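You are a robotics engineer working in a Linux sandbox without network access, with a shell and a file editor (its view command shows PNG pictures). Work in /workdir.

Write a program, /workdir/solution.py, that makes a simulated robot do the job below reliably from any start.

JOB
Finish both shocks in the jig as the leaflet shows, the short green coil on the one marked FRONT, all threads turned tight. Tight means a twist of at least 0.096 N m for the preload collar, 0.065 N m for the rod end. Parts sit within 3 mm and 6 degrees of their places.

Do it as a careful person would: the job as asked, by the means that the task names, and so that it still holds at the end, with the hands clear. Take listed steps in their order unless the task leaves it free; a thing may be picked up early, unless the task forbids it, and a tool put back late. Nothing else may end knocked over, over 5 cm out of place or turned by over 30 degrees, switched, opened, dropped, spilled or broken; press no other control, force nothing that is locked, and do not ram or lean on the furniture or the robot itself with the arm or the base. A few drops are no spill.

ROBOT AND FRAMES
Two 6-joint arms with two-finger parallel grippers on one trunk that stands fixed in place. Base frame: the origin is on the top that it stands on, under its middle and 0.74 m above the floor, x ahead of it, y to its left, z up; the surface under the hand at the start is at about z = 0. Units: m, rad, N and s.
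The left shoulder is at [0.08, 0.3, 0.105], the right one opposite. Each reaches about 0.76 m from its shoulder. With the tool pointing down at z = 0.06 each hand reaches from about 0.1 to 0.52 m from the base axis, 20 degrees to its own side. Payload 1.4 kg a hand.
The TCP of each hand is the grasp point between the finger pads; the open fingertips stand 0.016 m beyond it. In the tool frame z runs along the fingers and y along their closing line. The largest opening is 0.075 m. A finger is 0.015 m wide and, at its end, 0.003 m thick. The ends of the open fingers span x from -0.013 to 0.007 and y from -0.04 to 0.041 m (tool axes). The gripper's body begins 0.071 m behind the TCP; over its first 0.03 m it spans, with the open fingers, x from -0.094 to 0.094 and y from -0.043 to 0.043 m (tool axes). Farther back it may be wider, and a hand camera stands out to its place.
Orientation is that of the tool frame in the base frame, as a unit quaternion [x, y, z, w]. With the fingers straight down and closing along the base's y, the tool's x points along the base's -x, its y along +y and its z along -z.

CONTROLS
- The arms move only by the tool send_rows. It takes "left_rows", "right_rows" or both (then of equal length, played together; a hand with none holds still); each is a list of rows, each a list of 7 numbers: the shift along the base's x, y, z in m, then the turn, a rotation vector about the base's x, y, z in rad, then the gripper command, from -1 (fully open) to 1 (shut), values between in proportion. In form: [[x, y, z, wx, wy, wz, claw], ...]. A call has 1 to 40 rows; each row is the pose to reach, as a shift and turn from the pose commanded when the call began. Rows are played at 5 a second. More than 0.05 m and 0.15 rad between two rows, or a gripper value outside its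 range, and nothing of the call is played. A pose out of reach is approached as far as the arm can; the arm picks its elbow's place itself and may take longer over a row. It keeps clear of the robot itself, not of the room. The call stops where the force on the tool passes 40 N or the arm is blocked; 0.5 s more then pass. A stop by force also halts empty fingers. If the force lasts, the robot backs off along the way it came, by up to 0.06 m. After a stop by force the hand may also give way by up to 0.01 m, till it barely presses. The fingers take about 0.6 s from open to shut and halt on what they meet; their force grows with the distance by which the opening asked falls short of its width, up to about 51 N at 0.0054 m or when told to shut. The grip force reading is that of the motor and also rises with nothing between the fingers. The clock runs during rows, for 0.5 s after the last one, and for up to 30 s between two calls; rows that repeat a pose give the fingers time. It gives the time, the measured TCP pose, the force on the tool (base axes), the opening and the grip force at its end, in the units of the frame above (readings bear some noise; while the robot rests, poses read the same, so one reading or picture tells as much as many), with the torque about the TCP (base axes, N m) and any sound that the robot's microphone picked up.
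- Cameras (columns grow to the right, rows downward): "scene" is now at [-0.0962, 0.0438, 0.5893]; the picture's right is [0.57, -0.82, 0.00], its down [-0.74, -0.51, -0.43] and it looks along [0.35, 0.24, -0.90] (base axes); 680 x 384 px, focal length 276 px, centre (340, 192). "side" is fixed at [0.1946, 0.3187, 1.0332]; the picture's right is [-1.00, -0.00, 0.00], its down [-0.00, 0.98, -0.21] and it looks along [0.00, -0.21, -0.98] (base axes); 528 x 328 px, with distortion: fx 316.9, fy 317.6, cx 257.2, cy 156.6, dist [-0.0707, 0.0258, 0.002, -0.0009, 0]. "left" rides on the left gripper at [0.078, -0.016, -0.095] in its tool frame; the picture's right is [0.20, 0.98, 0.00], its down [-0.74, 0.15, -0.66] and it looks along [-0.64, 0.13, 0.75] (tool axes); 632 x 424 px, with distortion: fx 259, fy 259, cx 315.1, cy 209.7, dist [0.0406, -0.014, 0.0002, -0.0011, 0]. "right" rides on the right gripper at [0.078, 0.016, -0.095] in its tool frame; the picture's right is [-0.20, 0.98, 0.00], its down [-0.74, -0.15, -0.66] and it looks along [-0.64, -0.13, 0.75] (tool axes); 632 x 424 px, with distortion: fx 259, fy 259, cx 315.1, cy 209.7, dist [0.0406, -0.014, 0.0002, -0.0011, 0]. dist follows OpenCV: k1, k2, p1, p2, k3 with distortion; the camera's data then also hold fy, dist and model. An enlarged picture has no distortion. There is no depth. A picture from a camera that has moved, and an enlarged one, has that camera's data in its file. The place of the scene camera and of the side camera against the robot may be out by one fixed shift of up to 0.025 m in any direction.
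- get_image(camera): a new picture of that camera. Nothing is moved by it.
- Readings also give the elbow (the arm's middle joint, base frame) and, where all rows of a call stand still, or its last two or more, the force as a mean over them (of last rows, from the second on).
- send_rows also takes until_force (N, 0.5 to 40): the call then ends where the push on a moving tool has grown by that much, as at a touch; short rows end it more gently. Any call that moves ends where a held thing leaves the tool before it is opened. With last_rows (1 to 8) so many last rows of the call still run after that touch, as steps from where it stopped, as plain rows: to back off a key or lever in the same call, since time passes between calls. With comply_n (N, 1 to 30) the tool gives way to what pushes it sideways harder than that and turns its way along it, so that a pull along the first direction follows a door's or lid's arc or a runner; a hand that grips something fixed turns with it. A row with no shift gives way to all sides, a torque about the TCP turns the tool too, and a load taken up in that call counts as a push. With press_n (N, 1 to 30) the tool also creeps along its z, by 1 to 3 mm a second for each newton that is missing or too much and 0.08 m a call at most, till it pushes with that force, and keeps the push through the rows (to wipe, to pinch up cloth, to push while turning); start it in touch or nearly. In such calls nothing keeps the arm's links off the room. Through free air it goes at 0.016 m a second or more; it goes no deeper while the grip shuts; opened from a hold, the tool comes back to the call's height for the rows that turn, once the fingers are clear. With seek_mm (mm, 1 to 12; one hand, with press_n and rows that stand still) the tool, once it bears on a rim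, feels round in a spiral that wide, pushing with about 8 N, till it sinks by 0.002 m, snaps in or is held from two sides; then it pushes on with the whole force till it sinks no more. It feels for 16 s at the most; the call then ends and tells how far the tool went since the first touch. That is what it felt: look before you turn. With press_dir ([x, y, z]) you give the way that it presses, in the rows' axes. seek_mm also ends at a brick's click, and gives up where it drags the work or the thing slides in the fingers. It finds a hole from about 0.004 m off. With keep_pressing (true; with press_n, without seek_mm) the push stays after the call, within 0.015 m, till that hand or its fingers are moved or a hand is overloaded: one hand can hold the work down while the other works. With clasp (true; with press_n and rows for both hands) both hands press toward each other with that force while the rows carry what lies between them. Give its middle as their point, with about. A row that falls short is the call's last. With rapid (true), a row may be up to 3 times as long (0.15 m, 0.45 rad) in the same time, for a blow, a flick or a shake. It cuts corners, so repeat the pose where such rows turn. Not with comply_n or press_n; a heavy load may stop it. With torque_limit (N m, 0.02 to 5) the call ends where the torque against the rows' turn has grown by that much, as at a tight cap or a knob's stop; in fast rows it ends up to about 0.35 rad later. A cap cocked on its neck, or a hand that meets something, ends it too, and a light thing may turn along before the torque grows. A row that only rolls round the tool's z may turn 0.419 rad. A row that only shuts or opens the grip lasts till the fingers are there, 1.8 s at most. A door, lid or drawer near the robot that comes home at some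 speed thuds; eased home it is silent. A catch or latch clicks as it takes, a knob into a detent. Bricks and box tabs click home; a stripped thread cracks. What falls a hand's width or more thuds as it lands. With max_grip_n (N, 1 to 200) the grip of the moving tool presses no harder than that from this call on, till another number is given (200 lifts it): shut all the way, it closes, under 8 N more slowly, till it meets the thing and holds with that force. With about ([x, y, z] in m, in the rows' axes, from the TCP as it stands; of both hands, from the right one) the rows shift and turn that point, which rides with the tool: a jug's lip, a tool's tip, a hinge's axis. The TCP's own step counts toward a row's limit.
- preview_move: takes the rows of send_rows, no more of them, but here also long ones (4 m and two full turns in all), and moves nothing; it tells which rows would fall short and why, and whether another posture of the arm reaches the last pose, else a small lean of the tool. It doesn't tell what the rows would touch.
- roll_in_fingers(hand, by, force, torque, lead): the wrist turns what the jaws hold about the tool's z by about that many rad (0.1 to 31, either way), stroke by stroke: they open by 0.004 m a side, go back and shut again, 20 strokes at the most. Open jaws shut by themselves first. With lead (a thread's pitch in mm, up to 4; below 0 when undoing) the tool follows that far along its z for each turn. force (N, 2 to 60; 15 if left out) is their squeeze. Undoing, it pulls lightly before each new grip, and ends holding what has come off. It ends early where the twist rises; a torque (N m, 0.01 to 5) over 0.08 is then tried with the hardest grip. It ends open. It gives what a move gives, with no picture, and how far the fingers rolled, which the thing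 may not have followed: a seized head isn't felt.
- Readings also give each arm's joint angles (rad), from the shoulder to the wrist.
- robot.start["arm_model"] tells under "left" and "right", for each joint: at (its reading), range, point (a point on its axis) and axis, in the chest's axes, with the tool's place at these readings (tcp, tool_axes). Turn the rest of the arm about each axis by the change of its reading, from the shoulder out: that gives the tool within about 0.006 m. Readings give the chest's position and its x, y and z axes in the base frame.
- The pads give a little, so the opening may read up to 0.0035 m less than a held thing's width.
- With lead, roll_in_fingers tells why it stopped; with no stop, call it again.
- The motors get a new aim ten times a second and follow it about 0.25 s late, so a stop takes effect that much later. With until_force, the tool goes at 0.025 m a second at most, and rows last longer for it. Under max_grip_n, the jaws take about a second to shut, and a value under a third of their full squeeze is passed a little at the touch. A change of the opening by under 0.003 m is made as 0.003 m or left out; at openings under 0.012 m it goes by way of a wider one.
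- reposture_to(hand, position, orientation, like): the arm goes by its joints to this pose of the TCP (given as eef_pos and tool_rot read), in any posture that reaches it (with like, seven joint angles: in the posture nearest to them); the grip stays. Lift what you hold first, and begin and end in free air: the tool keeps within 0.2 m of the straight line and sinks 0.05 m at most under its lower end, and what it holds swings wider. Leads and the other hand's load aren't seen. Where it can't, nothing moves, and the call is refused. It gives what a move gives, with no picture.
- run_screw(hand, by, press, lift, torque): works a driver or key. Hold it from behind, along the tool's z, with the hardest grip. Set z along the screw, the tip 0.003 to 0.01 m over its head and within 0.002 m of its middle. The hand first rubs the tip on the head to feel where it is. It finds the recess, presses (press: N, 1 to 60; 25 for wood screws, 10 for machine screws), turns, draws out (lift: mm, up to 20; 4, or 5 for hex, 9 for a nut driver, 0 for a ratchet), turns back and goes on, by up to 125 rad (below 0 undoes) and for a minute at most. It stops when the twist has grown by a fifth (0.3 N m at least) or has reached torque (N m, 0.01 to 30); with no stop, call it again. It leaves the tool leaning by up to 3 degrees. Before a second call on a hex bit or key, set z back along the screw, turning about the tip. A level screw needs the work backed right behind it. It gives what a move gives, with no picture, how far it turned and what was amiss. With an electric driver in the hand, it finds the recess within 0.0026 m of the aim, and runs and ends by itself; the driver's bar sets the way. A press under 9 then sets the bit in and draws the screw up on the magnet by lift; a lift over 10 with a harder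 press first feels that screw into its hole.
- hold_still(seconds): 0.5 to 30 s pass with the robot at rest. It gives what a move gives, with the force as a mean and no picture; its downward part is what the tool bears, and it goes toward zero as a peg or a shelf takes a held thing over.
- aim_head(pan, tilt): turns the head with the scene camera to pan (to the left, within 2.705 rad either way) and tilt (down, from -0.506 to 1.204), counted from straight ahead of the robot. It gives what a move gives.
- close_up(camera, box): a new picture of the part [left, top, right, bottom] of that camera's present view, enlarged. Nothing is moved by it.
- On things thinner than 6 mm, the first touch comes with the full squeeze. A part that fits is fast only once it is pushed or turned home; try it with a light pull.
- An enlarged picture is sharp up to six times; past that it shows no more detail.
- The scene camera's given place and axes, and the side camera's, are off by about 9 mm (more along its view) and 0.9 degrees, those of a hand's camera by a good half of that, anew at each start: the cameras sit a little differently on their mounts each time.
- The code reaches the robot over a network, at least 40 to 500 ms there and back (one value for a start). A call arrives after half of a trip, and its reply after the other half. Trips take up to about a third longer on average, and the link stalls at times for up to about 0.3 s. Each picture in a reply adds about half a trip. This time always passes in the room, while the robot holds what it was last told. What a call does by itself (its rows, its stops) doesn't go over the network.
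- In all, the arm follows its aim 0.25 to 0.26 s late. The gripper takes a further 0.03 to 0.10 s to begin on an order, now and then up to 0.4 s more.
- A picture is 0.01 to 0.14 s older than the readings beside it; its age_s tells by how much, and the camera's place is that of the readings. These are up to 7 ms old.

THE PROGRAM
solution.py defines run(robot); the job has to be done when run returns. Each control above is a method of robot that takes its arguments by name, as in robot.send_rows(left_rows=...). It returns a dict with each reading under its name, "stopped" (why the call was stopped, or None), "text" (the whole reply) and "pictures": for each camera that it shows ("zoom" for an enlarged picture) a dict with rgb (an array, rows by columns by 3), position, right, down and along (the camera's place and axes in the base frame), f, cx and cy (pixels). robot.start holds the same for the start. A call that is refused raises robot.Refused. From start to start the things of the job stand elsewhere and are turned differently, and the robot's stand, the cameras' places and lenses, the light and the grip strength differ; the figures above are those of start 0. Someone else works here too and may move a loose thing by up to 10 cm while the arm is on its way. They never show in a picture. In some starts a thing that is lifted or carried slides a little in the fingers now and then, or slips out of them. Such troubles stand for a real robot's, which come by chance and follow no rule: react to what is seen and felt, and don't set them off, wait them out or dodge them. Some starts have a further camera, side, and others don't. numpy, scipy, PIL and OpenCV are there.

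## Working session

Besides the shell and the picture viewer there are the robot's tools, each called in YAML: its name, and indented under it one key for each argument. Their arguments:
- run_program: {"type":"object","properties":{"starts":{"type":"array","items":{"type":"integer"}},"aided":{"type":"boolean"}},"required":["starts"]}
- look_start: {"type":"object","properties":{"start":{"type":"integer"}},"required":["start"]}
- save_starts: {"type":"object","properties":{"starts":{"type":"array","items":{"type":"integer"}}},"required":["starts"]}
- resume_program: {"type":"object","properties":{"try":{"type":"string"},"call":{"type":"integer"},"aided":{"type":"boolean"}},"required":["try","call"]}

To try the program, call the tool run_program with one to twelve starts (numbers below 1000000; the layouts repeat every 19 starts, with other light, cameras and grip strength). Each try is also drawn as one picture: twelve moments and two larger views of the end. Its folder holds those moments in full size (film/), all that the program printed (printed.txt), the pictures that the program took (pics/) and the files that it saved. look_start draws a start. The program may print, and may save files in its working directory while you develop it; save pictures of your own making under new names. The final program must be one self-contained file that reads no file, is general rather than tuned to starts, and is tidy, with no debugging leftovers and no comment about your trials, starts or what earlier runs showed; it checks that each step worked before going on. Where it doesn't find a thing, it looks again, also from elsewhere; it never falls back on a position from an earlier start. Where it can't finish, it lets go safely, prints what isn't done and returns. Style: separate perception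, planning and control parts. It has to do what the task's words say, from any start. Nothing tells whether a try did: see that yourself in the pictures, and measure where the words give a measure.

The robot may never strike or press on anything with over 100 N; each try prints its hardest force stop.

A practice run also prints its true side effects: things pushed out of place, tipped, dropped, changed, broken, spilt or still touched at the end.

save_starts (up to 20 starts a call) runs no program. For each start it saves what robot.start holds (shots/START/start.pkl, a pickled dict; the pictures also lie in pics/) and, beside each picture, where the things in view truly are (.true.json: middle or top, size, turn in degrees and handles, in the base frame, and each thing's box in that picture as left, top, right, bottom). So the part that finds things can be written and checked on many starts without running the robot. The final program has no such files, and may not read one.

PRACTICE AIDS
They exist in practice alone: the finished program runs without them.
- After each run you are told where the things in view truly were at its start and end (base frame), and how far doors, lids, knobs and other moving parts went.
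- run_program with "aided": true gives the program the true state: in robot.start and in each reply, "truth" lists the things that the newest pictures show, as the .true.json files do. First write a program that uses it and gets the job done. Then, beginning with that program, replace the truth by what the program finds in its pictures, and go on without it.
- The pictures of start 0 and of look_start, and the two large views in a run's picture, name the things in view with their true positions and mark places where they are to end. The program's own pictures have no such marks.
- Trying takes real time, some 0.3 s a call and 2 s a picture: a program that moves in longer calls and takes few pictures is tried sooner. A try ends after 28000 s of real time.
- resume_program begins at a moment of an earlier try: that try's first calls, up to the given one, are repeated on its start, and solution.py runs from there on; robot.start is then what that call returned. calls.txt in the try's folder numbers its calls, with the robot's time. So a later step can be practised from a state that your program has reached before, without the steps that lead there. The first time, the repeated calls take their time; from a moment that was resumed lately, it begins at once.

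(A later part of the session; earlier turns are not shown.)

run_program:
  starts: [209,210,211,212,213,214,215,216,217,218,219,220]
  aided: false

```text
start 209: the program ran to its end; ended at 1481 s after 664 calls; force stops 0; side effects: none; picture: runs/046_start209/film.png
truly, at the start (base frame, m): short green coil middle [0.362, -0.037, 0.042], turned -96.0 degrees; spring cup middle [0.166, 0.072, 0.006], turned 87.0 degrees; long orange coil middle [0.313, 0.446, 0.042], turned 141.0 degrees; spring cup middle [0.191, 0.021, 0.006], turned -13.0 degrees; preload collar middle [0.163, -0.058, 0.005], turned -114.0 degrees; rod end middle [0.06, -0.124, 0.006], turned -133.0 degrees; preload collar middle [0.371, 0.381, 0.009], turned -68.0 degrees; rod end middle [0.399, 0.063, 0.006], turned -108.0 degrees; peg board middle [0.328, 0.315, 0.01], turned -81.0 degrees; stripped gear middle [0.309, -0.235, 0.02], turned -90.0 degrees; leaflet middle [0.529, -0.4, 0.133], turned -90.0 degrees; gear board middle [0.265, -0.235, 0.011], turned -90.0 degrees; leaflet middle [0.556, 0.183, 0.133], turned -85.0 degrees; new gear middle [0.221, -0.235, 0.02], turned -90.0 degrees; mug middle [0.57, 0.5, 0.048], turned 130.0 degrees; peg board middle [0.322, -0.06, 0.01], turned -96.0 degrees
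truly, at the end (base frame, m): short green coil middle [0.305, 0.152, 0.075], turned -88.0 degrees; spring cup middle [0.305, 0.068, 0.128], turned 65.0 degrees; long orange coil middle [0.306, 0.068, 0.083], turned 34.0 degrees; spring cup middle [0.305, 0.152, 0.112], turned 75.0 degrees; preload collar middle [0.305, 0.152, 0.036], turned -27.0 degrees; rod end middle [0.305, 0.068, 0.148], turned 120.0 degrees; preload collar middle [0.305, 0.068, 0.037], turned -146.0 degrees; rod end middle [0.305, 0.152, 0.132], turned 63.0 degrees; peg board middle [0.328, 0.315, 0.01], turned -81.0 degrees; new gear middle [0.221, -0.235, 0.02], turned -90.0 degrees; stripped gear middle [0.309, -0.235, 0.02], turned -90.0 degrees; gear board middle [0.265, -0.235, 0.011], turned -90.0 degrees; leaflet middle [0.529, -0.4, 0.133], turned -90.0 degrees; scrap tray middle [0.332, -0.57, 0.012], turned -90.0 degrees; leaflet middle [0.556, 0.183, 0.133], turned -85.0 degrees; clutch board middle [0.205, -0.605, 0.011], turned -90.0 degrees
Both shocks are finished.

start 210: the program ran to its end; ended at 1407 s after 693 calls; force stops 0; side effects: none; picture: runs/046_start210/film.png
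truly, at the start (base frame, m): short green coil middle [0.377, -0.14, 0.042], turned -88.0 degrees; spring cup middle [0.195, -0.195, 0.006], turned 68.0 degrees; long orange coil middle [0.23, 0.157, 0.05], turned -105.0 degrees; spring cup middle [0.301, -0.079, 0.013], turned -127.0 degrees; preload collar middle [0.359, 0.075, 0.005], turned 161.0 degrees; rod end middle [0.254, -0.021, 0.006], turned 89.0 degrees; preload collar middle [0.203, 0.018, 0.005], turned -18.0 degrees; rod end middle [0.364, 0.125, 0.006], turned -104.0 degrees; stripped gear middle [0.309, -0.335, 0.02], turned -90.0 degrees; gear board middle [0.265, -0.335, 0.011], turned -90.0 degrees; peg board middle [0.34, -0.168, 0.01], turned -88.0 degrees; new gear middle [0.221, -0.335, 0.02], turned -90.0 degrees; mug middle [0.57, 0.4, 0.048], turned 130.0 degrees; leaflet middle [0.529, -0.5, 0.133], turned -90.0 degrees; leaflet middle [0.536, 0.049, 0.133], turned -94.0 degrees; peg board middle [0.187, 0.14, 0.01], turned -105.0 degrees
truly, at the end (base frame, m): short green coil middle [0.305, 0.052, 0.075], turned -83.0 degrees; spring cup middle [0.305, 0.052, 0.112], turned 146.0 degrees; long orange coil middle [0.305, -0.032, 0.083], turned -99.0 degrees; spring cup middle [0.305, -0.032, 0.128], turned -97.0 degrees; preload collar middle [0.305, -0.032, 0.037], turned -166.0 degrees; rod end middle [0.305, -0.032, 0.148], turned -159.0 degrees; preload collar middle [0.305, 0.052, 0.036], turned 92.0 degrees; rod end middle [0.305, 0.052, 0.132], turned -56.0 degrees; stripped gear middle [0.309, -0.335, 0.02], turned -90.0 degrees; new gear middle [0.221, -0.335, 0.02], turned -90.0 degrees; gear board middle [0.265, -0.335, 0.011], turned -90.0 degrees; peg board middle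 [0.34, -0.168, 0.01], turned -88.0 degrees; peg board middle [0.186, 0.139, 0.01], turned -106.0 degrees; leaflet middle [0.529, -0.5, 0.133], turned -90.0 degrees; mug middle [0.57, 0.4, 0.048], turned 130.0 degrees; leaflet middle [0.536, 0.049, 0.133], turned -94.0 degrees
Both shocks are finished.

start 211: the program ran to its end; ended at 1560 s after 694 calls; force stops 0; side effects: none; picture: runs/046_start211/film.png
truly, at the start (base frame, m): short green coil middle [0.252, -0.039, 0.026], turned 162.0 degrees; spring cup middle [0.253, 0.159, 0.009], turned -144.0 degrees; long orange coil middle [0.26, 0.386, 0.042], turned -141.0 degrees; spring cup middle [0.052, 0.067, 0.006], turned 66.0 degrees; preload collar middle [0.33, -0.179, 0.005], turned 10.0 degrees; rod end middle [0.352, -0.17, 0.006], turned 3.0 degrees; preload collar middle [0.172, -0.008, 0.005], turned 87.0 degrees; rod end middle [0.334, -0.09, 0.006], turned 63.0 degrees; stripped gear middle [0.259, -0.285, 0.02], turned -90.0 degrees; leaflet middle [0.497, 0.076, 0.133], turned -84.0 degrees; peg board middle [0.235, 0.238, 0.01], turned -90.0 degrees; gear board middle [0.215, -0.285, 0.011], turned -90.0 degrees; peg board middle [0.22, -0.122, 0.01], turned -85.0 degrees; leaflet middle [0.484, -0.449, 0.133], turned -91.0 degrees; new gear middle [0.171, -0.285, 0.02], turned -90.0 degrees; mug middle [0.52, 0.45, 0.048], turned 130.0 degrees
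truly, at the end (base frame, m): short green coil middle [0.254, 0.102, 0.075], turned -61.0 degrees; spring cup middle [0.255, 0.102, 0.112], turned -87.0 degrees; long orange coil middle [0.255, 0.018, 0.083], turned 108.0 degrees; spring cup middle [0.255, 0.018, 0.128], turned -147.0 degrees; preload collar middle [0.255, 0.018, 0.036], turned 38.0 degrees; rod end middle [0.255, 0.102, 0.132], turned 95.0 degrees; preload collar middle [0.255, 0.102, 0.036], turned 126.0 degrees; rod end middle [0.255, 0.018, 0.148], turned 74.0 degrees; stripped gear middle [0.259, -0.285, 0.02], turned -90.0 degrees; gear board middle [0.215, -0.285, 0.011], turned -90.0 degrees; new gear middle [0.171, -0.285, 0.02], turned -90.0 degrees; peg board middle [0.235, 0.238, 0.01], turned -90.0 degrees; leaflet middle [0.484, -0.449, 0.133], turned -91.0 degrees; peg board middle [0.22, -0.122, 0.01], turned -85.0 degrees; mug middle [0.52, 0.45, 0.048], turned 130.0 degrees; scrap tray middle [0.282, -0.62, 0.012], turned -90.0 degrees
Both shocks are finished.

start 212: the program ran to its end; ended at 1589 s after 645 calls; force stops 0; side effects: none; picture: runs/046_start212/film.png
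truly, at the start (base frame, m): short green coil middle [0.381, -0.086, 0.013], turned -162.0 degrees; spring cup middle [0.355, 0.053, 0.006], turned 141.0 degrees; long orange coil middle [0.346, 0.117, 0.013], turned 149.0 degrees; spring cup middle [0.108, -0.102, 0.006], turned -45.0 degrees; preload collar middle [0.167, -0.064, 0.005], turned -82.0 degrees; rod end middle [0.187, 0.015, 0.006], turned -177.0 degrees; preload collar middle [0.319, -0.058, 0.005], turned 124.0 degrees; rod end middle [0.134, 0.116, 0.006], turned 46.0 degrees; mug middle [0.52, 0.4, 0.048], turned 130.0 degrees; stripped gear middle [0.259, -0.335, 0.02], turned -90.0 degrees; peg board middle [0.235, -0.168, 0.01], turned -90.0 degrees; peg board middle [0.235, 0.188, 0.01], turned -90.0 degrees; gear board middle [0.215, -0.335, 0.011], turned -90.0 degrees; new gear middle [0.171, -0.335, 0.02], turned -90.0 degrees; leaflet middle [0.514, 0.028, 0.133], turned -86.0 degrees; leaflet middle [0.479, -0.5, 0.133], turned -90.0 degrees
truly, at the end (base frame, m): short green coil middle [0.255, 0.052, 0.075], turned -76.0 degrees; spring cup middle [0.255, 0.052, 0.112], turned -152.0 degrees; long orange coil middle [0.255, -0.033, 0.083], turned -47.0 degrees; spring cup middle [0.255, -0.033, 0.128], turned 53.0 degrees; preload collar middle [0.255, 0.052, 0.036], turned -36.0 degrees; rod end middle [0.255, 0.052, 0.132], turned -79.0 degrees; preload collar middle [0.255, -0.032, 0.036], turned 150.0 degrees; rod end middle [0.255, -0.032, 0.148], turned 149.0 degrees; stripped gear middle [0.259, -0.335, 0.02], turned -90.0 degrees; gear board middle [0.215, -0.335, 0.011], turned -90.0 degrees; new gear middle [0.171, -0.335, 0.02], turned -90.0 degrees; peg board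 middle [0.235, 0.188, 0.01], turned -90.0 degrees; peg board middle [0.235, -0.168, 0.01], turned -90.0 degrees; leaflet middle [0.479, -0.5, 0.133], turned -90.0 degrees; mug middle [0.52, 0.4, 0.048], turned 130.0 degrees; leaflet middle [0.514, 0.028, 0.133], turned -86.0 degrees
Both shocks are finished.

start 213: the program ran to its end; ended at 1478 s after 610 calls; force stops 0; side effects: none; picture: runs/046_start213/film.png
truly, at the start (base frame, m): short green coil middle [0.294, -0.04, 0.013], turned -56.0 degrees; spring cup middle [0.225, 0.038, 0.006], turned -104.0 degrees; long orange coil middle [0.332, 0.389, 0.013], turned -14.0 degrees; spring cup middle [0.165, 0.162, 0.006], turned -77.0 degrees; preload collar middle [0.393, -0.149, 0.005], turned -112.0 degrees; rod end middle [0.374, -0.008, 0.006], turned -106.0 degrees; preload collar middle [0.214, 0.109, 0.005], turned 24.0 degrees; rod end middle [0.26, 0.051, 0.006], turned 6.0 degrees; stripped gear middle [0.309, -0.235, 0.02], turned -90.0 degrees; leaflet middle [0.529, -0.4, 0.133], turned -90.0 degrees; peg board middle [0.269, 0.294, 0.01], turned -104.0 degrees; gear board middle [0.265, -0.235, 0.011], turned -90.0 degrees; leaflet middle [0.533, 0.145, 0.133], turned -94.0 degrees; new gear middle [0.221, -0.235, 0.02], turned -90.0 degrees; mug middle [0.57, 0.5, 0.048], turned 130.0 degrees; scrap tray middle [0.332, -0.57, 0.012], turned -90.0 degrees
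truly, at the end (base frame, m): short green coil middle [0.305, 0.151, 0.075], turned 88.0 degrees; spring cup middle [0.305, 0.152, 0.112], turned -126.0 degrees; long orange coil middle [0.304, 0.068, 0.083], turned 161.0 degrees; spring cup middle [0.305, 0.068, 0.128], turned -154.0 degrees; preload collar middle [0.305, 0.152, 0.037], turned -61.0 degrees; rod end middle [0.305, 0.152, 0.132], turned 11.0 degrees; preload collar middle [0.305, 0.068, 0.036], turned 55.0 degrees; rod end middle [0.305, 0.068, 0.148], turned 48.0 degrees; peg board middle [0.269, 0.294, 0.01], turned -104.0 degrees; stripped gear middle [0.309, -0.235, 0.02], turned -90.0 degrees; new gear middle [0.221, -0.235, 0.02], turned -90.0 degrees; gear board middle [0.265, -0.235, 0.011], turned -90.0 degrees; leaflet middle [0.529, -0.4, 0.133], turned -90.0 degrees; scrap tray middle [0.332, -0.57, 0.012], turned -90.0 degrees; leaflet middle [0.533, 0.145, 0.133], turned -94.0 degrees; peg board middle [0.19, -0.075, 0.01], turned -121.0 degrees
Both shocks are finished.

start 214: the program ran to its end; ended at 1446 s after 700 calls; force stops 0; side effects: none; picture: runs/046_start214/film.png
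truly, at the start (base frame, m): short green coil middle [0.301, -0.211, 0.042], turned -78.0 degrees; spring cup middle [0.148, -0.252, 0.006], turned 17.0 degrees; long orange coil middle [0.21, 0.186, 0.042], turned -85.0 degrees; spring cup middle [0.115, -0.109, 0.006], turned -169.0 degrees; preload collar middle [0.302, -0.352, 0.005], turned -33.0 degrees; rod end middle [0.353, -0.345, 0.006], turned 163.0 degrees; preload collar middle [0.262, -0.063, 0.005], turned 70.0 degrees; rod end middle [0.196, -0.046, 0.006], turned -13.0 degrees; peg board middle [0.273, -0.256, 0.01], turned -96.0 degrees; stripped gear middle [0.309, -0.435, 0.02], turned -90.0 degrees; mug middle [0.57, 0.3, 0.048], turned 130.0 degrees; leaflet middle [0.514, -0.112, 0.133], turned -80.0 degrees; gear board middle [0.265, -0.435, 0.011], turned -90.0 degrees; new gear middle [0.221, -0.435, 0.02], turned -90.0 degrees; peg board middle [0.285, 0.088, 0.01], turned -90.0 degrees; leaflet middle [0.529, -0.6, 0.133], turned -90.0 degrees
truly, at the end (base frame, m): short green coil middle [0.305, -0.048, 0.075], turned -20.0 degrees; spring cup middle [0.305, -0.131, 0.128], turned -176.0 degrees; long orange coil middle [0.305, -0.131, 0.083], turned -158.0 degrees; spring cup middle [0.305, -0.048, 0.112], turned -61.0 degrees; preload collar middle [0.305, -0.048, 0.036], turned -62.0 degrees; rod end middle [0.305, -0.048, 0.132], turned 33.0 degrees; preload collar middle [0.305, -0.132, 0.036], turned 30.0 degrees; rod end middle [0.305, -0.132, 0.148], turned 29.0 degrees; stripped gear middle [0.309, -0.435, 0.02], turned -90.0 degrees; peg board middle [0.273, -0.256, 0.01], turned -96.0 degrees; new gear middle [0.221, -0.435, 0.02], turned -90.0 degrees; gear board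 middle [0.265, -0.435, 0.011], turned -90.0 degrees; peg board middle [0.285, 0.088, 0.01], turned -90.0 degrees; mug middle [0.57, 0.3, 0.048], turned 130.0 degrees; leaflet middle [0.514, -0.112, 0.133], turned -80.0 degrees; leaflet middle [0.529, -0.6, 0.133], turned -90.0 degrees
REAR spring cup: no free path; trying again
REAR spring cup: out of reach; trying again
REAR spring cup: out of reach; trying again
REAR spring cup: the spring cup is not where it was; trying again
Both shocks are finished.

start 215: the program ran to its end; ended at 1693 s after 785 calls; force stops 0; side effects: none; picture: runs/046_start215/film.png
truly, at the start (base frame, m): short green coil middle [0.23, -0.138, 0.042], turned -79.0 degrees; spring cup middle [0.349, -0.126, 0.006], turned 154.0 degrees; long orange coil middle [0.307, 0.175, 0.05], turned -117.0 degrees; spring cup middle [0.313, 0.301, 0.006], turned -99.0 degrees; preload collar middle [0.252, 0.009, 0.005], turned 72.0 degrees; rod end middle [0.344, -0.01, 0.006], turned 35.0 degrees; preload collar middle [0.177, 0.214, 0.005], turned -10.0 degrees; rod end middle [0.366, 0.235, 0.006], turned 89.0 degrees; stripped gear middle [0.309, -0.335, 0.02], turned -90.0 degrees; gear board middle [0.265, -0.335, 0.011], turned -90.0 degrees; peg board middle [0.285, 0.188, 0.01], turned -90.0 degrees; new gear middle [0.221, -0.335, 0.02], turned -90.0 degrees; mug middle [0.57, 0.4, 0.048], turned 130.0 degrees; leaflet middle [0.529, -0.5, 0.133], turned -90.0 degrees; peg board middle [0.198, -0.172, 0.01], turned -79.0 degrees; leaflet middle [0.534, -0.008, 0.133], turned -87.0 degrees
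truly, at the end (base frame, m): short green coil middle [0.305, 0.052, 0.075], turned -73.0 degrees; spring cup middle [0.305, -0.032, 0.128], turned 161.0 degrees; long orange coil middle [0.305, -0.032, 0.083], turned -103.0 degrees; spring cup middle [0.305, 0.052, 0.112], turned -62.0 degrees; preload collar middle [0.305, 0.052, 0.036], turned 72.0 degrees; rod end middle [0.305, -0.032, 0.148], turned 150.0 degrees; preload collar middle [0.305, -0.032, 0.036], turned -81.0 degrees; rod end middle [0.305, 0.052, 0.132], turned 69.0 degrees; stripped gear middle [0.309, -0.335, 0.02], turned -90.0 degrees; new gear middle [0.221, -0.335, 0.02], turned -90.0 degrees; gear board middle [0.265, -0.335, 0.011], turned -90.0 degrees; peg board middle [0.285, 0.188, 0.01], turned -90.0 degrees; peg board middle [0.198, -0.172, 0.01], turned -79.0 degrees; leaflet middle [0.529, -0.5, 0.133], turned -90.0 degrees; mug middle [0.57, 0.4, 0.048], turned 130.0 degrees; scrap tray middle [0.332, -0.67, 0.012], turned -90.0 degrees
FRONT spring cup: the spring cup is not where it was; trying again
Both shocks are finished.

start 216: the program ran to its end; ended at 1649 s after 690 calls; force stops 0; side effects: none; picture: runs/046_start216/film.png
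truly, at the start (base frame, m): short green coil middle [0.316, -0.135, 0.042], turned -99.0 degrees; spring cup middle [0.237, -0.136, 0.017], turned 179.0 degrees; long orange coil middle [0.223, 0.166, 0.05], turned -119.0 degrees; spring cup middle [0.153, -0.056, 0.006], turned 157.0 degrees; preload collar middle [0.143, -0.143, 0.005], turned 51.0 degrees; rod end middle [0.216, -0.27, 0.006], turned 16.0 degrees; preload collar middle [0.355, 0.149, 0.005], turned -34.0 degrees; rod end middle [0.281, 0.277, 0.006], turned 0.0 degrees; stripped gear middle [0.309, -0.335, 0.02], turned -90.0 degrees; gear board middle [0.265, -0.335, 0.011], turned -90.0 degrees; new gear middle [0.221, -0.335, 0.02], turned -90.0 degrees; mug middle [0.57, 0.4, 0.048], turned 130.0 degrees; peg board middle [0.274, -0.155, 0.01], turned -99.0 degrees; leaflet middle [0.529, -0.5, 0.133], turned -90.0 degrees; peg board middle [0.177, 0.161, 0.01], turned -119.0 degrees; leaflet middle [0.535, 0.02, 0.133], turned -100.0 degrees
truly, at the end (base frame, m): short green coil middle [0.305, 0.051, 0.075], turned -99.0 degrees; spring cup middle [0.305, -0.032, 0.128], turned -119.0 degrees; long orange coil middle [0.305, -0.032, 0.083], turned -127.0 degrees; spring cup middle [0.305, 0.052, 0.112], turned -133.0 degrees; preload collar middle [0.305, 0.052, 0.036], turned 133.0 degrees; rod end middle [0.305, -0.032, 0.148], turned 47.0 degrees; preload collar middle [0.305, -0.032, 0.036], turned -116.0 degrees; rod end middle [0.305, 0.052, 0.132], turned -76.0 degrees; stripped gear middle [0.31, -0.336, 0.02], turned -89.0 degrees; new gear middle [0.222, -0.339, 0.02], turned -88.0 degrees; gear board middle [0.266, -0.338, 0.011], turned -89.0 degrees; peg board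 middle [0.274, -0.155, 0.01], turned -99.0 degrees; peg board middle [0.177, 0.159, 0.01], turned -120.0 degrees; leaflet middle [0.529, -0.5, 0.133], turned -90.0 degrees; mug middle [0.57, 0.4, 0.048], turned 130.0 degrees; scrap tray middle [0.332, -0.67, 0.012], turned -90.0 degrees
Both shocks are finished.

start 217: the program ran to its end; ended at 1473 s after 665 calls; force stops 0; side effects: none; picture: runs/046_start217/film.png
truly, at the start (base frame, m): short green coil middle [0.409, 0.054, 0.034], turned -83.0 degrees; spring cup middle [0.097, -0.153, 0.006], turned -165.0 degrees; long orange coil middle [0.378, 0.425, 0.042], turned 145.0 degrees; spring cup middle [0.262, 0.082, 0.006], turned 157.0 degrees; preload collar middle [0.217, 0.143, 0.005], turned -93.0 degrees; rod end middle [0.111, -0.083, 0.006], turned 177.0 degrees; preload collar middle [0.183, 0.224, 0.005], turned -173.0 degrees; rod end middle [0.413, 0.133, 0.006], turned 160.0 degrees; stripped gear middle [0.309, -0.235, 0.02], turned -90.0 degrees; peg board middle [0.285, 0.288, 0.01], turned -90.0 degrees; leaflet middle [0.529, -0.4, 0.133], turned -90.0 degrees; gear board middle [0.265, -0.235, 0.011], turned -90.0 degrees; new gear middle [0.221, -0.235, 0.02], turned -90.0 degrees; leaflet middle [0.558, 0.107, 0.133], turned -95.0 degrees; mug middle [0.57, 0.5, 0.048], turned 130.0 degrees; peg board middle [0.285, -0.068, 0.01], turned -90.0 degrees
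truly, at the end (base frame, m): short green coil middle [0.305, 0.152, 0.075], turned -34.0 degrees; spring cup middle [0.305, 0.152, 0.112], turned -1.0 degrees; long orange coil middle [0.305, 0.068, 0.083], turned 54.0 degrees; spring cup middle [0.305, 0.068, 0.128], turned 33.0 degrees; preload collar middle [0.305, 0.068, 0.036], turned -72.0 degrees; rod end middle [0.305, 0.068, 0.148], turned 59.0 degrees; preload collar middle [0.305, 0.152, 0.036], turned 135.0 degrees; rod end middle [0.305, 0.152, 0.132], turned -47.0 degrees; stripped gear middle [0.309, -0.235, 0.02], turned -90.0 degrees; peg board middle [0.285, 0.288, 0.01], turned -90.0 degrees; new gear middle [0.221, -0.235, 0.02], turned -90.0 degrees; gear board middle [0.265, -0.235, 0.011], turned -90.0 degrees; leaflet middle [0.529, -0.4, 0.133], turned -90.0 degrees; scrap tray middle [0.332, -0.57, 0.012], turned -90.0 degrees; peg board middle [0.285, -0.068, 0.01], turned -90.0 degrees; clutch board middle [0.205, -0.605, 0.011], turned -90.0 degrees
FRONT spring cup: the spring cup is not where it was; trying again
Both shocks are finished.

start 218: the program ran to its end; ended at 1634 s after 740 calls; force stops 0; side effects: none; picture: runs/046_start218/film.png
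truly, at the start (base frame, m): short green coil middle [0.344, -0.115, 0.034], turned -143.0 degrees; spring cup middle [0.384, -0.248, 0.006], turned -101.0 degrees; long orange coil middle [0.385, 0.171, 0.05], turned 52.0 degrees; spring cup middle [0.194, 0.102, 0.006], turned -91.0 degrees; preload collar middle [0.222, -0.093, 0.005], turned 98.0 degrees; rod end middle [0.081, -0.132, 0.006], turned -5.0 degrees; preload collar middle [0.225, 0.012, 0.005], turned 130.0 degrees; rod end middle [0.265, -0.04, 0.006], turned 24.0 degrees; stripped gear middle [0.309, -0.385, 0.02], turned -90.0 degrees; peg board middle [0.332, 0.185, 0.01], turned -115.0 degrees; peg board middle [0.285, -0.218, 0.01], turned -90.0 degrees; gear board middle [0.265, -0.385, 0.011], turned -90.0 degrees; mug middle [0.57, 0.35, 0.048], turned 130.0 degrees; new gear middle [0.221, -0.385, 0.02], turned -90.0 degrees; leaflet middle [0.529, -0.55, 0.133], turned -90.0 degrees; leaflet middle [0.549, 0.007, 0.133], turned -89.0 degrees
truly, at the end (base frame, m): short green coil middle [0.305, 0.002, 0.075], turned 2.0 degrees; spring cup middle [0.305, -0.082, 0.128], turned -140.0 degrees; long orange coil middle [0.305, -0.083, 0.083], turned 58.0 degrees; spring cup middle [0.305, 0.002, 0.112], turned -139.0 degrees; preload collar middle [0.305, 0.002, 0.036], turned 75.0 degrees; rod end middle [0.305, -0.082, 0.148], turned 23.0 degrees; preload collar middle [0.305, -0.082, 0.036], turned 49.0 degrees; rod end middle [0.305, 0.002, 0.132], turned -129.0 degrees; stripped gear middle [0.309, -0.385, 0.02], turned -90.0 degrees; new gear middle [0.221, -0.385, 0.02], turned -90.0 degrees; gear board middle [0.265, -0.385, 0.011], turned -90.0 degrees; peg board middle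 [0.285, -0.218, 0.01], turned -90.0 degrees; peg board middle [0.332, 0.185, 0.01], turned -114.0 degrees; leaflet middle [0.529, -0.55, 0.133], turned -90.0 degrees; mug middle [0.57, 0.35, 0.048], turned 130.0 degrees; leaflet middle [0.549, 0.007, 0.133], turned -89.0 degrees
FRONT rod end: the rod end is not where it was; trying again
Both shocks are finished.

start 219: the program ran to its end; ended at 1765 s after 769 calls; force stops 0; side effects: none; picture: runs/046_start219/film.png
truly, at the start (base frame, m): short green coil middle [0.26, -0.109, 0.02], turned -157.0 degrees; spring cup middle [0.383, -0.257, 0.006], turned -136.0 degrees; long orange coil middle [0.401, 0.13, 0.013], turned -26.0 degrees; spring cup middle [0.409, 0.076, 0.006], turned -170.0 degrees; preload collar middle [0.141, -0.068, 0.005], turned 158.0 degrees; rod end middle [0.393, -0.121, 0.006], turned 168.0 degrees; preload collar middle [0.257, 0.036, 0.005], turned 130.0 degrees; rod end middle [0.46, 0.288, 0.006], turned 169.0 degrees; stripped gear middle [0.309, -0.335, 0.02], turned -90.0 degrees; gear board middle [0.265, -0.335, 0.011], turned -90.0 degrees; peg board middle [0.285, 0.188, 0.01], turned -90.0 degrees; peg board middle [0.285, -0.168, 0.01], turned -90.0 degrees; new gear middle [0.221, -0.335, 0.02], turned -90.0 degrees; mug middle [0.57, 0.4, 0.048], turned 130.0 degrees; leaflet middle [0.529, -0.5, 0.133], turned -90.0 degrees; leaflet middle [0.55, 0.029, 0.133], turned -85.0 degrees
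truly, at the end (base frame, m): short green coil middle [0.305, 0.052, 0.075], turned -60.0 degrees; spring cup middle [0.305, -0.032, 0.128], turned -179.0 degrees; long orange coil middle [0.305, -0.032, 0.083], turned 159.0 degrees; spring cup middle [0.305, 0.052, 0.112], turned -173.0 degrees; preload collar middle [0.305, 0.052, 0.036], turned -84.0 degrees; rod end middle [0.305, 0.052, 0.132], turned -74.0 degrees; preload collar middle [0.305, -0.032, 0.036], turned 129.0 degrees; rod end middle [0.305, -0.032, 0.148], turned 28.0 degrees; stripped gear middle [0.309, -0.335, 0.02], turned -90.0 degrees; new gear middle [0.221, -0.335, 0.02], turned -90.0 degrees; gear board middle [0.265, -0.335, 0.011], turned -90.0 degrees; peg board middle [0.285, 0.188, 0.01], turned -90.0 degrees; peg board middle [0.285, -0.168, 0.01], turned -90.0 degrees; leaflet middle [0.529, -0.5, 0.133], turned -90.0 degrees; mug middle [0.57, 0.4, 0.048], turned 130.0 degrees; scrap tray middle [0.332, -0.67, 0.012], turned -90.0 degrees
REAR rod end: the hand is held up; trying again
REAR rod end: no free path; trying again
REAR rod end: the fingers are empty; trying again
Both shocks are finished.

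start 220: the program ran to its end; ended at 1529 s after 676 calls; force stops 0; side effects: none; picture: runs/046_start220/film.png
truly, at the start (base frame, m): short green coil middle [0.323, -0.141, 0.042], turned -90.0 degrees; spring cup middle [0.388, -0.05, 0.006], turned -89.0 degrees; long orange coil middle [0.241, 0.114, 0.05], turned -50.0 degrees; spring cup middle [0.213, 0.343, 0.006], turned -76.0 degrees; preload collar middle [0.1, -0.14, 0.005], turned 41.0 degrees; rod end middle [0.183, -0.039, 0.006], turned 83.0 degrees; preload collar middle [0.393, 0.11, 0.005], turned -67.0 degrees; rod end middle [0.169, -0.138, 0.006], turned 50.0 degrees; stripped gear middle [0.309, -0.335, 0.02], turned -90.0 degrees; gear board middle [0.265, -0.335, 0.011], turned -90.0 degrees; peg board middle [0.285, -0.168, 0.01], turned -90.0 degrees; new gear middle [0.221, -0.335, 0.02], turned -90.0 degrees; mug middle [0.57, 0.4, 0.048], turned 130.0 degrees; leaflet middle [0.529, -0.5, 0.133], turned -90.0 degrees; leaflet middle [0.546, 0.081, 0.133], turned -94.0 degrees; peg board middle [0.208, 0.073, 0.01], turned -106.0 degrees
truly, at the end (base frame, m): short green coil middle [0.304, 0.052, 0.075], turned -75.0 degrees; spring cup middle [0.305, 0.052, 0.112], turned -22.0 degrees; long orange coil middle [0.305, -0.032, 0.083], turned -72.0 degrees; spring cup middle [0.305, -0.032, 0.128], turned 138.0 degrees; preload collar middle [0.305, 0.052, 0.036], turned 145.0 degrees; rod end middle [0.305, -0.032, 0.148], turned 16.0 degrees; preload collar middle [0.305, -0.032, 0.036], turned -67.0 degrees; rod end middle [0.305, 0.052, 0.132], turned 74.0 degrees; stripped gear middle [0.309, -0.335, 0.02], turned -90.0 degrees;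 new gear middle [0.221, -0.335, 0.02], turned -90.0 degrees; gear board middle [0.265, -0.335, 0.011], turned -90.0 degrees; peg board middle [0.285, -0.168, 0.01], turned -90.0 degrees; leaflet middle [0.529, -0.5, 0.133], turned -90.0 degrees; peg board middle [0.208, 0.073, 0.01], turned -106.0 degrees; mug middle [0.57, 0.4, 0.048], turned 130.0 degrees; leaflet middle [0.546, 0.081, 0.133], turned -94.0 degrees
FRONT preload collar: the preload collar is not where it was; trying again
Both shocks are finished.
```

View /workdir/runs/046_start219/film.png

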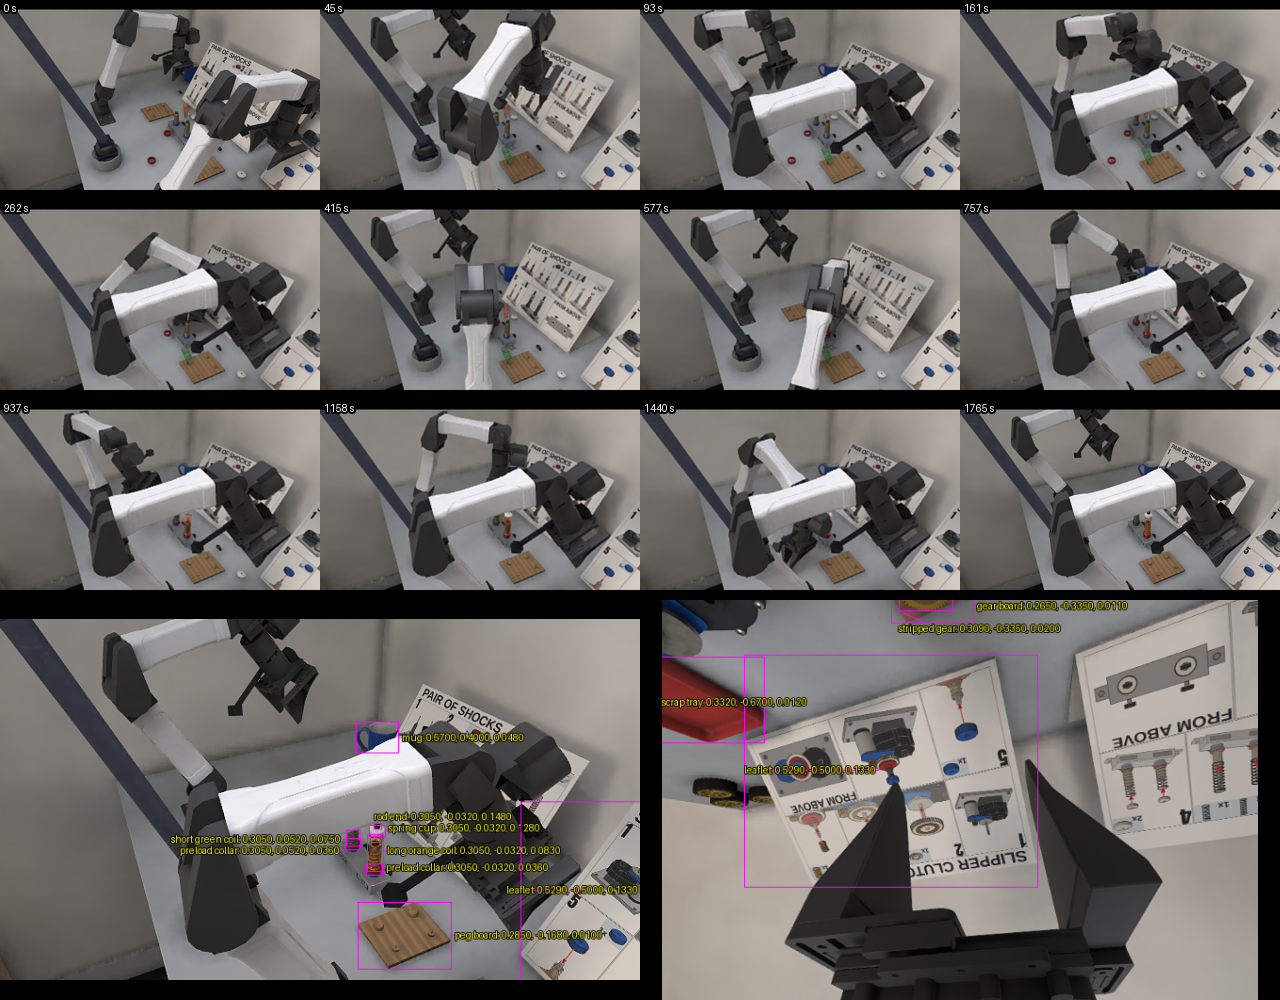

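View /workdir/runs/046_start214/film.png

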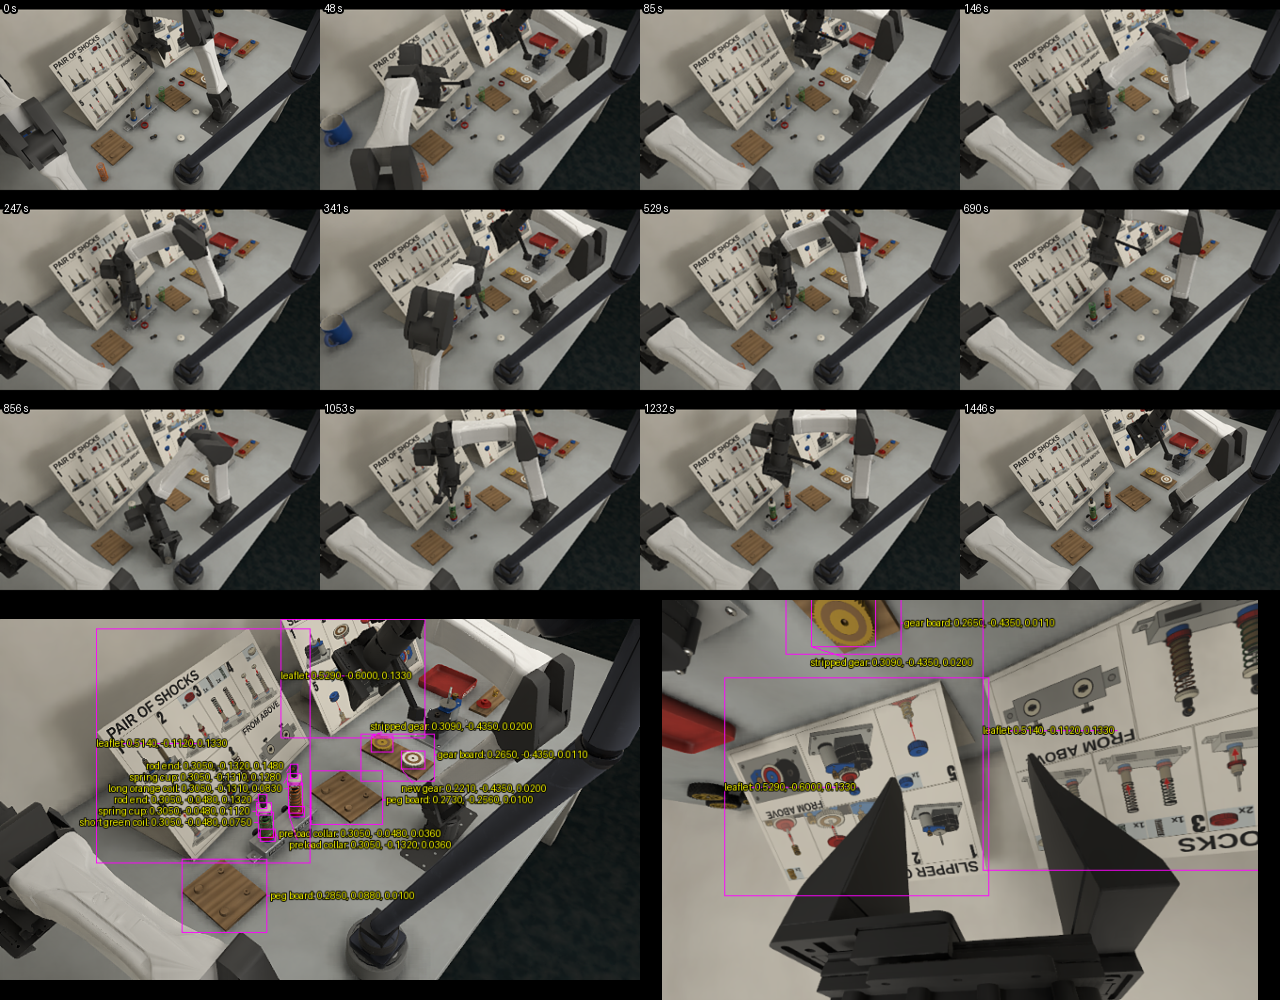

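```bash
cd /workdir; ls runs/046_start219 runs/046_start219/film; ls runs/046_start219/pics | wc -l; head -5 runs/046_start219/calls.txt | cut -c1-400; tail -5 runs/046_start219/calls.txt | cut -c1-400; df -h . | tail -1
```

```text
runs/046_start219:
calls.txt
film
film.png
pics
printed.txt
solution.py

runs/046_start219/film:
00_0s.png
01_45s.png
02_93s.png
03_161s.png
04_262s.png
05_415s.png
06_577s.png
07_757s.png
08_937s.png
09_1158s.png
10_1440s.png
11_1765s.png
420
1 2.1 s send_rows
2 4.2 s send_rows
3 6.0 s send_rows
4 6.2 s close_up
5 8.5 s send_rows
765 1755.0 s close_up
766 1760.2 s send_rows
767 1760.5 s close_up
768 1761.1 s close_up
769 1764.7 s send_rows
/dev/vda        252G   22G   60G  28% /
```

```bash
cd /workdir; sed -n 1,330p src/i_job.py
```

```text
# =============================================================================
# Control: moving about and looking
# =============================================================================

SWEEP = [  # outward azimuth, the three pitch joints and the opening of the fingers
    (0.35, -0.3, 1.5, 1.68, MAX_GAP), (-0.25, -0.3, 1.5, 1.68, 0.074), (-0.85, -0.3, 1.5, 1.68, MAX_GAP),
    (-1.4, -0.3, 1.5, 1.68, MAX_GAP), (-1.0, -0.2, 1.1, 1.68, MAX_GAP), (-0.55, -0.2, 1.1, 1.68, MAX_GAP),
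    (-0.1, -0.2, 1.1, 1.68, 0.06), (0.35, -0.2, 1.1, 1.68, 0.045)]
SEATED = {COLLAR: 1.5 * MM, GREEN_COIL: 5 * MM, ORANGE_COIL: 5 * MM, CUP: 4 * MM, ROD_END: 1.8 * MM}
FINGERS_IN_VIEW = MM * np.array([(x, y, z) for x, z in ((7, 25), (0, -35)) for y in (-50, 50)])


class Workplace:
    """Both arms in the scene: moves them round what is known, and keeps that up to date."""

    def __init__(self, robot):
        self.robot = robot
        self.arms = [Arm(robot, side) for side in ("left", "right")]
        self.calibration = Calibration([arm.model for arm in self.arms])
        self.scene = Scene(self.calibration)
        self.planner = Planner(self.scene, self.arms)
        self.snapshots = []

    def drive(self, arm, joints):
        if np.abs(joints - arm.joints).max() > 0.03:
            space = self.planner.space(arm, max(arm.gap, arm.opening), arm.held, other_parked=False)
            arm.travel(space.route(arm.joints, joints, self.planner.random))

    def park(self, arm):
        self.drive(arm, self.planner.parked(arm))

    def go(self, arm, pose):
        try:
            joints = arm.solve(pose)
            self.park(self.planner.other(arm))
            self.drive(arm, joints)
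        except Setback:
            self.planner.mishaps.append(pose)
            raise

    def visit(self, target, arms, earlier, ignore=None):
        """Bring the camera of one of the arms to a view of the target; gives that arm, or None."""
        views = {arm: self.planner.vantage(arm, target, earlier, ignore) for arm in arms}
        arm = max(arms, key=lambda each: views[each][0])
        score, joints = views[arm]
        with contextlib.suppress(Setback):
            if score > -np.inf:
                self.park(self.planner.other(arm))
                arm.opening = MAX_GAP
                self.drive(arm, joints)
                return arm
        return None

    def snapshot(self, arm):
        """A wide view, and the bodies of the robot that it may show."""
        other, view = self.planner.other(arm), arm.look()
        robot = limbs(other.kinematics, other.joints) + limbs(arm.kinematics, arm.joints)[:3]
        self.snapshots.append((arm, arm.motors, view, robot))
        return view, robot

    def known_in(self, view, robot, border):
        """The pixels of a snapshot that show the robot or a thing whose shape is known."""
        return covered(view, [each.points() for each in self.scene.bodies() + robot], border)

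    def survey(self):
        """Look over the table: find the jig, learn the arms' errors, and map the parts and what is in the way."""
        scene = self.scene
        for arm in self.arms:
            arm.travel([self.planner.parked(arm)])
        if not any(self.sweep(offset) for offset in (0, -0.3, -0.15)):
            raise Setback("the jig was not found")
        for arm in self.arms:
            for visits in range(9):
                earlier = [motors for model, motors, *_ in self.calibration.sightings if model is arm.model]
                if (visits < 4 or len(earlier) < 8) and self.visit(transform(scene.jig, 0.05 * Z), [arm], earlier):
                    self.add_sighting(*self.sight_jig(arm, scene.jig))
        views = [view.moved(arm.model.camera(motors) @ inverse(view.pose)) for arm, motors, view, _ in self.snapshots]
        scene.furniture = [Obstacle(pose @ make_pose(-0.02 * Z), (*half, 0.02), doubt=3 * MM)
                           for pose, half in find_sheets(views, scene.jig)]
        self.search(scene.jig[:3, 3], 0.3, 22)
        masks = [self.known_in(view, robot, 3) for *_, view, robot in self.snapshots]
        scene.clutter = [Clutter(*layer) for layer in find_clutter([view for *_, view, _ in self.snapshots], masks)]
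        scene.floor, scene.limits[0] = -1, 0.62

    def sweep(self, offset):
        """Swing each arm over the table, well above it, and take pictures; tells whether the jig was found."""
        sightings = []
        for arm in self.arms:
            finger_views, outward = [], np.sign(arm.kinematics.base[1])
            for azimuth, *pitches, opening in SWEEP:
                arm.opening = opening
                self.drive(arm, np.r_[outward * (azimuth + offset), pitches, 0, 0])
                fit = find_jig(self.snapshot(arm)[0])
                if fit.support > 0.5:
                    sightings.append(self.sight_jig(arm, fit.pose))
                if opening < MAX_GAP:
                    finger_views.append((arm.look(transform(arm.pose, FINGERS_IN_VIEW)), arm.gap))
            self.calibration.add_fingers(arm.model, fit_fingers(finger_views, arm.model.nominal_mount))
            self.park(arm)
        for sighting in sorted(sightings, key=lambda each: -each[-1].support * each[-1].count):
            self.add_sighting(*sighting)
        return self.scene.jig is not None

    @staticmethod
    def sight_jig(arm, pose):
        view = arm.look(transform(pose, cube(0.07 * Z, np.array([0.04, 0.09, 0.085]))))
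        return arm.model, arm.motors, view.pose, find_jig(view)

    def add_sighting(self, model, motors, camera, fit):
        off = np.zeros(6) if self.scene.jig is None else difference(fit.pose, self.scene.jig)
        if fit.support > 0.6 and fit.count > 80 and norm(off[:3]) < 0.08 and norm(off[3:]) < 0.4:
            self.calibration.add_jig(model, motors, camera, fit)

    def search(self, centre, spread, looks):
        """Look for the missing parts from one place after another, first within about spread of the centre."""
        scene, coverage = self.scene, Coverage(centre, spread, self.scene.screens())
        earlier, hints = [], []
        for attempt in range(2 * looks):
            if not scene.missing() or len(earlier) == looks:
                break
            hints = [hint for hint in hints if hint.kind in scene.missing() and hint.kind is not CUP]
            target = hints.pop().centre if hints and attempt % 2 else coverage.next_target()
            arm = self.visit(target, self.arms, earlier)
            if arm:
                earlier.append(arm.joints)
                view, robot = self.snapshot(arm)
                coverage.mark(view, self.known_in(view, robot, 10))
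                for kind in scene.missing():
                    hints += self.examine(arm, view, kind, scene.screens() + robot)

    def examine(self, arm, view, kind, screens):
        """Look closely at what may be parts of this kind, and note those that are; gives the doubtful ones."""
        scene, doubtful = self.scene, []
        for guess, *_ in guess_parts(view, kind, screens):
            if kind in scene.missing() and scene.is_new(kind, guess) and norm(guess[:3, 3] - view.eye) < SIGHT:
                close_up = arm.look(surroundings(kind, guess, (25 if kind is ROD_END else 18) * MM))
                fits = list(recognise(close_up, kind, screens, placed(JIG, scene.jig)))
                doubtful += [] if fits else [Part(kind, guess)]
                for fit in fits:
                    if scene.is_new(kind, fit.pose):
                        scene.add(kind, fit.pose)
        return doubtful

    def take_bearing(self, arm):
        """Look at the jig to learn where the hand truly is; tells whether it was made out."""
        jig = self.scene.jig
        view = arm.look(transform(jig, cube(0.075 * Z, np.array([0.025, 0.07, 0.075]))))
        shape = JIG + self.scene.mounted_shape(COLLAR)
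        covers = placed(self.scene.mounted_shape(*COILS, CUP, ROD_END), jig)
        covers += placed(arm.held.kind.shape, arm.pose @ arm.held.pose) if arm.held else []
        fit = best_fit(fit_shape([view], shape, jig, belief(3 * MM, 0.015), covers, reaches)
                       for reaches in ((10, 6, 3, 3), (28, 18, 10, 6, 3, 3)))
        if fit.support < 0.4 or fit.count < 40:
            return False
        self.calibration.add_jig(arm.model, arm.motors, view.pose, fit)
        return True

    def inspect(self, arm, kind, starts, doubt, on_table=False):
        """The pose of a part that should have about one of these poses; None if it is not made out."""
        view = arm.look(surroundings(kind, starts[0], (16 if on_table else 12) * MM))
        others = placed(JIG + self.scene.mounted_shape(*{COLLAR, CUP} - {kind}), self.scene.jig)
        fit = fit_part(view, kind, starts, doubt, 0.15, others)
        if on_table:
            fit = either_way_up(view, kind, fit, others)
        if on_table and fit.support < 0.7:
            found = recognise(view, kind, self.scene.screens(), others)
            fit = best_fit([fit, *(each for each in found if self.scene.is_new(kind, each.pose))])
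        if kind in COILS and fit.pose[:3, 2] @ starts[0][:3, 2] < 0:
            fit.pose = end_for_end(kind, fit.pose)
        return fit.pose if fit.support > (0.45 if kind is COLLAR else 0.55) and fit.count > 30 else None

    def check_hold(self, arm):
        """See how the part sits in the fingers now; tells whether it was made out."""
        if arm.gap < 5 * MM:
            raise Setback("the fingers are empty")
        kind, pose = arm.held.kind, arm.pose @ arm.held.pose
        tilted = [moved(pose, turn=angle * arm.pose[:3, 1], about=transform(arm.pose, 10 * MM * Z))
                  for angle in (-0.6, -0.3, 0.3, 0.6)]
        for starts, doubt in ([pose], 2 * MM), ([*nearby(pose), *tilted], 5 * MM):
            seen = self.inspect(arm, kind, starts, doubt)
            if seen is not None:
                arm.held.pose = inverse(arm.pose) @ seen
                return True
        return False

    def measure(self, kind, shock):
        """How far above its seat a mounted part is, as seen from up to five places; None if it isn't seen."""
        seat, earlier = self.scene.on_axis(shock, shock.seats[kind]), []
        starts = seat @ spun(np.arange(6 if kind is ROD_END else 1) * np.pi / 6)
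        heights = []
        for _ in range(5):
            arm = self.visit(transform(self.scene.jig @ shock.frame, 0.06 * Z), self.arms, earlier, shock)
            if arm:
                earlier.append(arm.joints)
                self.take_bearing(arm)
                seen = self.inspect(arm, kind, starts, np.array([0.7, 0.7, 4]) * MM)
                heights += [] if seen is None else [seen[2, 3] - seat[2, 3]]
                if heights and abs(heights[-1]) < SEATED[kind]:
                    break
        return min(heights, key=abs, default=None)


def surroundings(kind, pose, margin):
    """Points that lie about that margin outside a part."""
    return np.vstack(np.vstack(hulls(placed(kind.shape, pose)))[:, None] + margin * np.r_[np.eye(3), -np.eye(3)])


def nearby(pose):
    return [pose] + [moved(pose, side * 6 * MM * way) for way in (X, Y, Z) for side in (-1, 1)]


# =============================================================================
# Control: threading a part on and screwing it down
# =============================================================================


class Threading:
    """Lowers the held part onto a shock, and feels for the way on."""

    def __init__(self, place, arm, shock, heading):
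        self.place, self.arm, self.shock, self.heading = place, arm, shock, heading
        self.part = arm.held
        self.mouth = shock.tip if self.part.kind in (CUP, ROD_END) else shock.body_top + 2 * MM

    def tool(self, height, aside=0 * X, twist=0.0):
        goal = moved(self.place.scene.on_axis(self.shock, height), aside, (self.heading + twist) * Z)
        return goal @ inverse(square_hold(self.part.pose))

    @property
    def level(self):
        return (self.arm.pose @ self.part.pose)[2, 3]

    def wriggle(self, top, bottom, radius, rows, aside=0 * X):
        """Go down in a spiral that widens to the radius and closes again."""
        radii = radius * np.minimum(np.linspace(0.3, 1.3, rows), np.linspace(4, 0, rows)).clip(0, 1)
        self.arm.follow([self.tool(height, aside + size * AROUND[3 * i % len(AROUND)])
                         for i, (height, size) in enumerate(zip(np.linspace(top, bottom, rows), radii))])

    def aim(self):
        self.place.take_bearing(self.arm)
        if not self.place.check_hold(self.arm):
            self.give_up("can't be made out in the fingers")

    def give_up(self, reason):
        self.arm.pick.direct = False
        raise Setback(f"the {self.part.kind.name} {reason}")

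    @property
    def has_sunk(self):
        return self.level < self.mouth - 4 * MM

    def takes_thread(self, aside):
        """Give the part a small twist, and tell whether it then holds against a light pull."""
        self.arm.follow([self.tool(self.mouth - 8 * MM, aside, -twist) for twist in np.linspace(0, FIRST_TWIST, 7)])
        level = self.level
        self.arm.follow([self.tool(level + pull * MM, aside, -FIRST_TWIST) for pull in (8, 19, 19)])
        holds = self.level < level + 4.5 * MM
        self.heading -= holds * FIRST_TWIST
        return holds

    def find_the_way_on(self):
        for aside in (0 * X, *3.5 * MM * AROUND[[8, 0, 4, 12]]):
            self.arm.settle(self.tool(self.mouth + 7 * MM), 2 * MM, 2)
            self.aim()
            self.arm.settle(self.tool(self.mouth + 5 * MM, aside))
            self.arm.line(self.tool(self.mouth - 7 * MM, aside), step=2 * MM)
            for radius in (3 * MM, 5.5 * MM):
                if not self.has_sunk:
                    self.wriggle(self.mouth - 7 * MM, self.mouth - 10 * MM, radius, 24, aside)
            if self.takes_thread(aside) if self.part.kind is ROD_END else self.has_sunk:
                return
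            self.arm.rise(self.mouth + 7 * MM - self.level)
        self.give_up("does not go on")

    def run(self):
        arm, kind, above = self.arm, self.part.kind, self.shock.tip + 14 * MM
        self.place.go(arm, self.tool(above))
        self.aim()
        arm.line(self.tool(above - 4 * MM))
        try:
            self.find_the_way_on()
            self.wriggle(self.level, release_height(kind, self.shock), 0.7 * MM, 12)
            self.place.scene.mounted[self.shock].append(kind)
            arm.release()
        finally:
            arm.rise(above - self.level)


class Screwing:
    """Screws a mounted part down stroke by stroke, until it bears well more than the twist that is asked.

    A collar has to bear it from the start of a stroke, so that a hand that meets something is not mistaken for it.
    """

    TIGHT = 0.2

    def __init__(self, place, kind, shock, plan):
        self.place, self.kind, self.shock, self.plan, self.arm = place, kind, shock, plan, plan.arm
        self.opening = 2 * kind.radius + 10 * MM
        self.force, self.least_gap, self.turns = (45, 24 * MM, 4) if kind is COLLAR else (35, 5 * MM, 6)

    def poses(self, headings):
        return self.place.planner.turning_poses(self.shock, self.plan.height, self.plan.pitch, headings)

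    def way_in(self):
        return self.place.planner.way_in(self.shock, self.plan.height, self.plan.pitch, [self.plan.entry])[0]

    @property
    def heading(self):
        middle = self.plan.headings.mean()
        return middle + difference(self.arm.pose, self.poses([middle])[0])[5]

    def turn(self, heading, step=0.135, **options):
        self.arm.follow(self.poses(np.linspace(self.heading, heading, 2 + int(abs(heading - self.heading) / step))[1:]),
                        **options)

    def bears_twist(self):
        """Turn on slowly by a little, and tell whether the part stands against that."""
        for angle in (5 * DEG, 8 * DEG):
            with contextlib.suppress(Setback):
                self.turn(self.heading - angle, 1.5 * DEG)
            if not self.TIGHT / 2 < self.arm.moment[2] <= self.TIGHT:
                break
        return self.arm.moment[2] > self.TIGHT and self.arm.gap > self.least_gap

    def stroke(self):
        """Grip the part and turn it by one stroke; tells whether it came tight."""
        arm = self.arm
        arm.grip(0, self.force)
```

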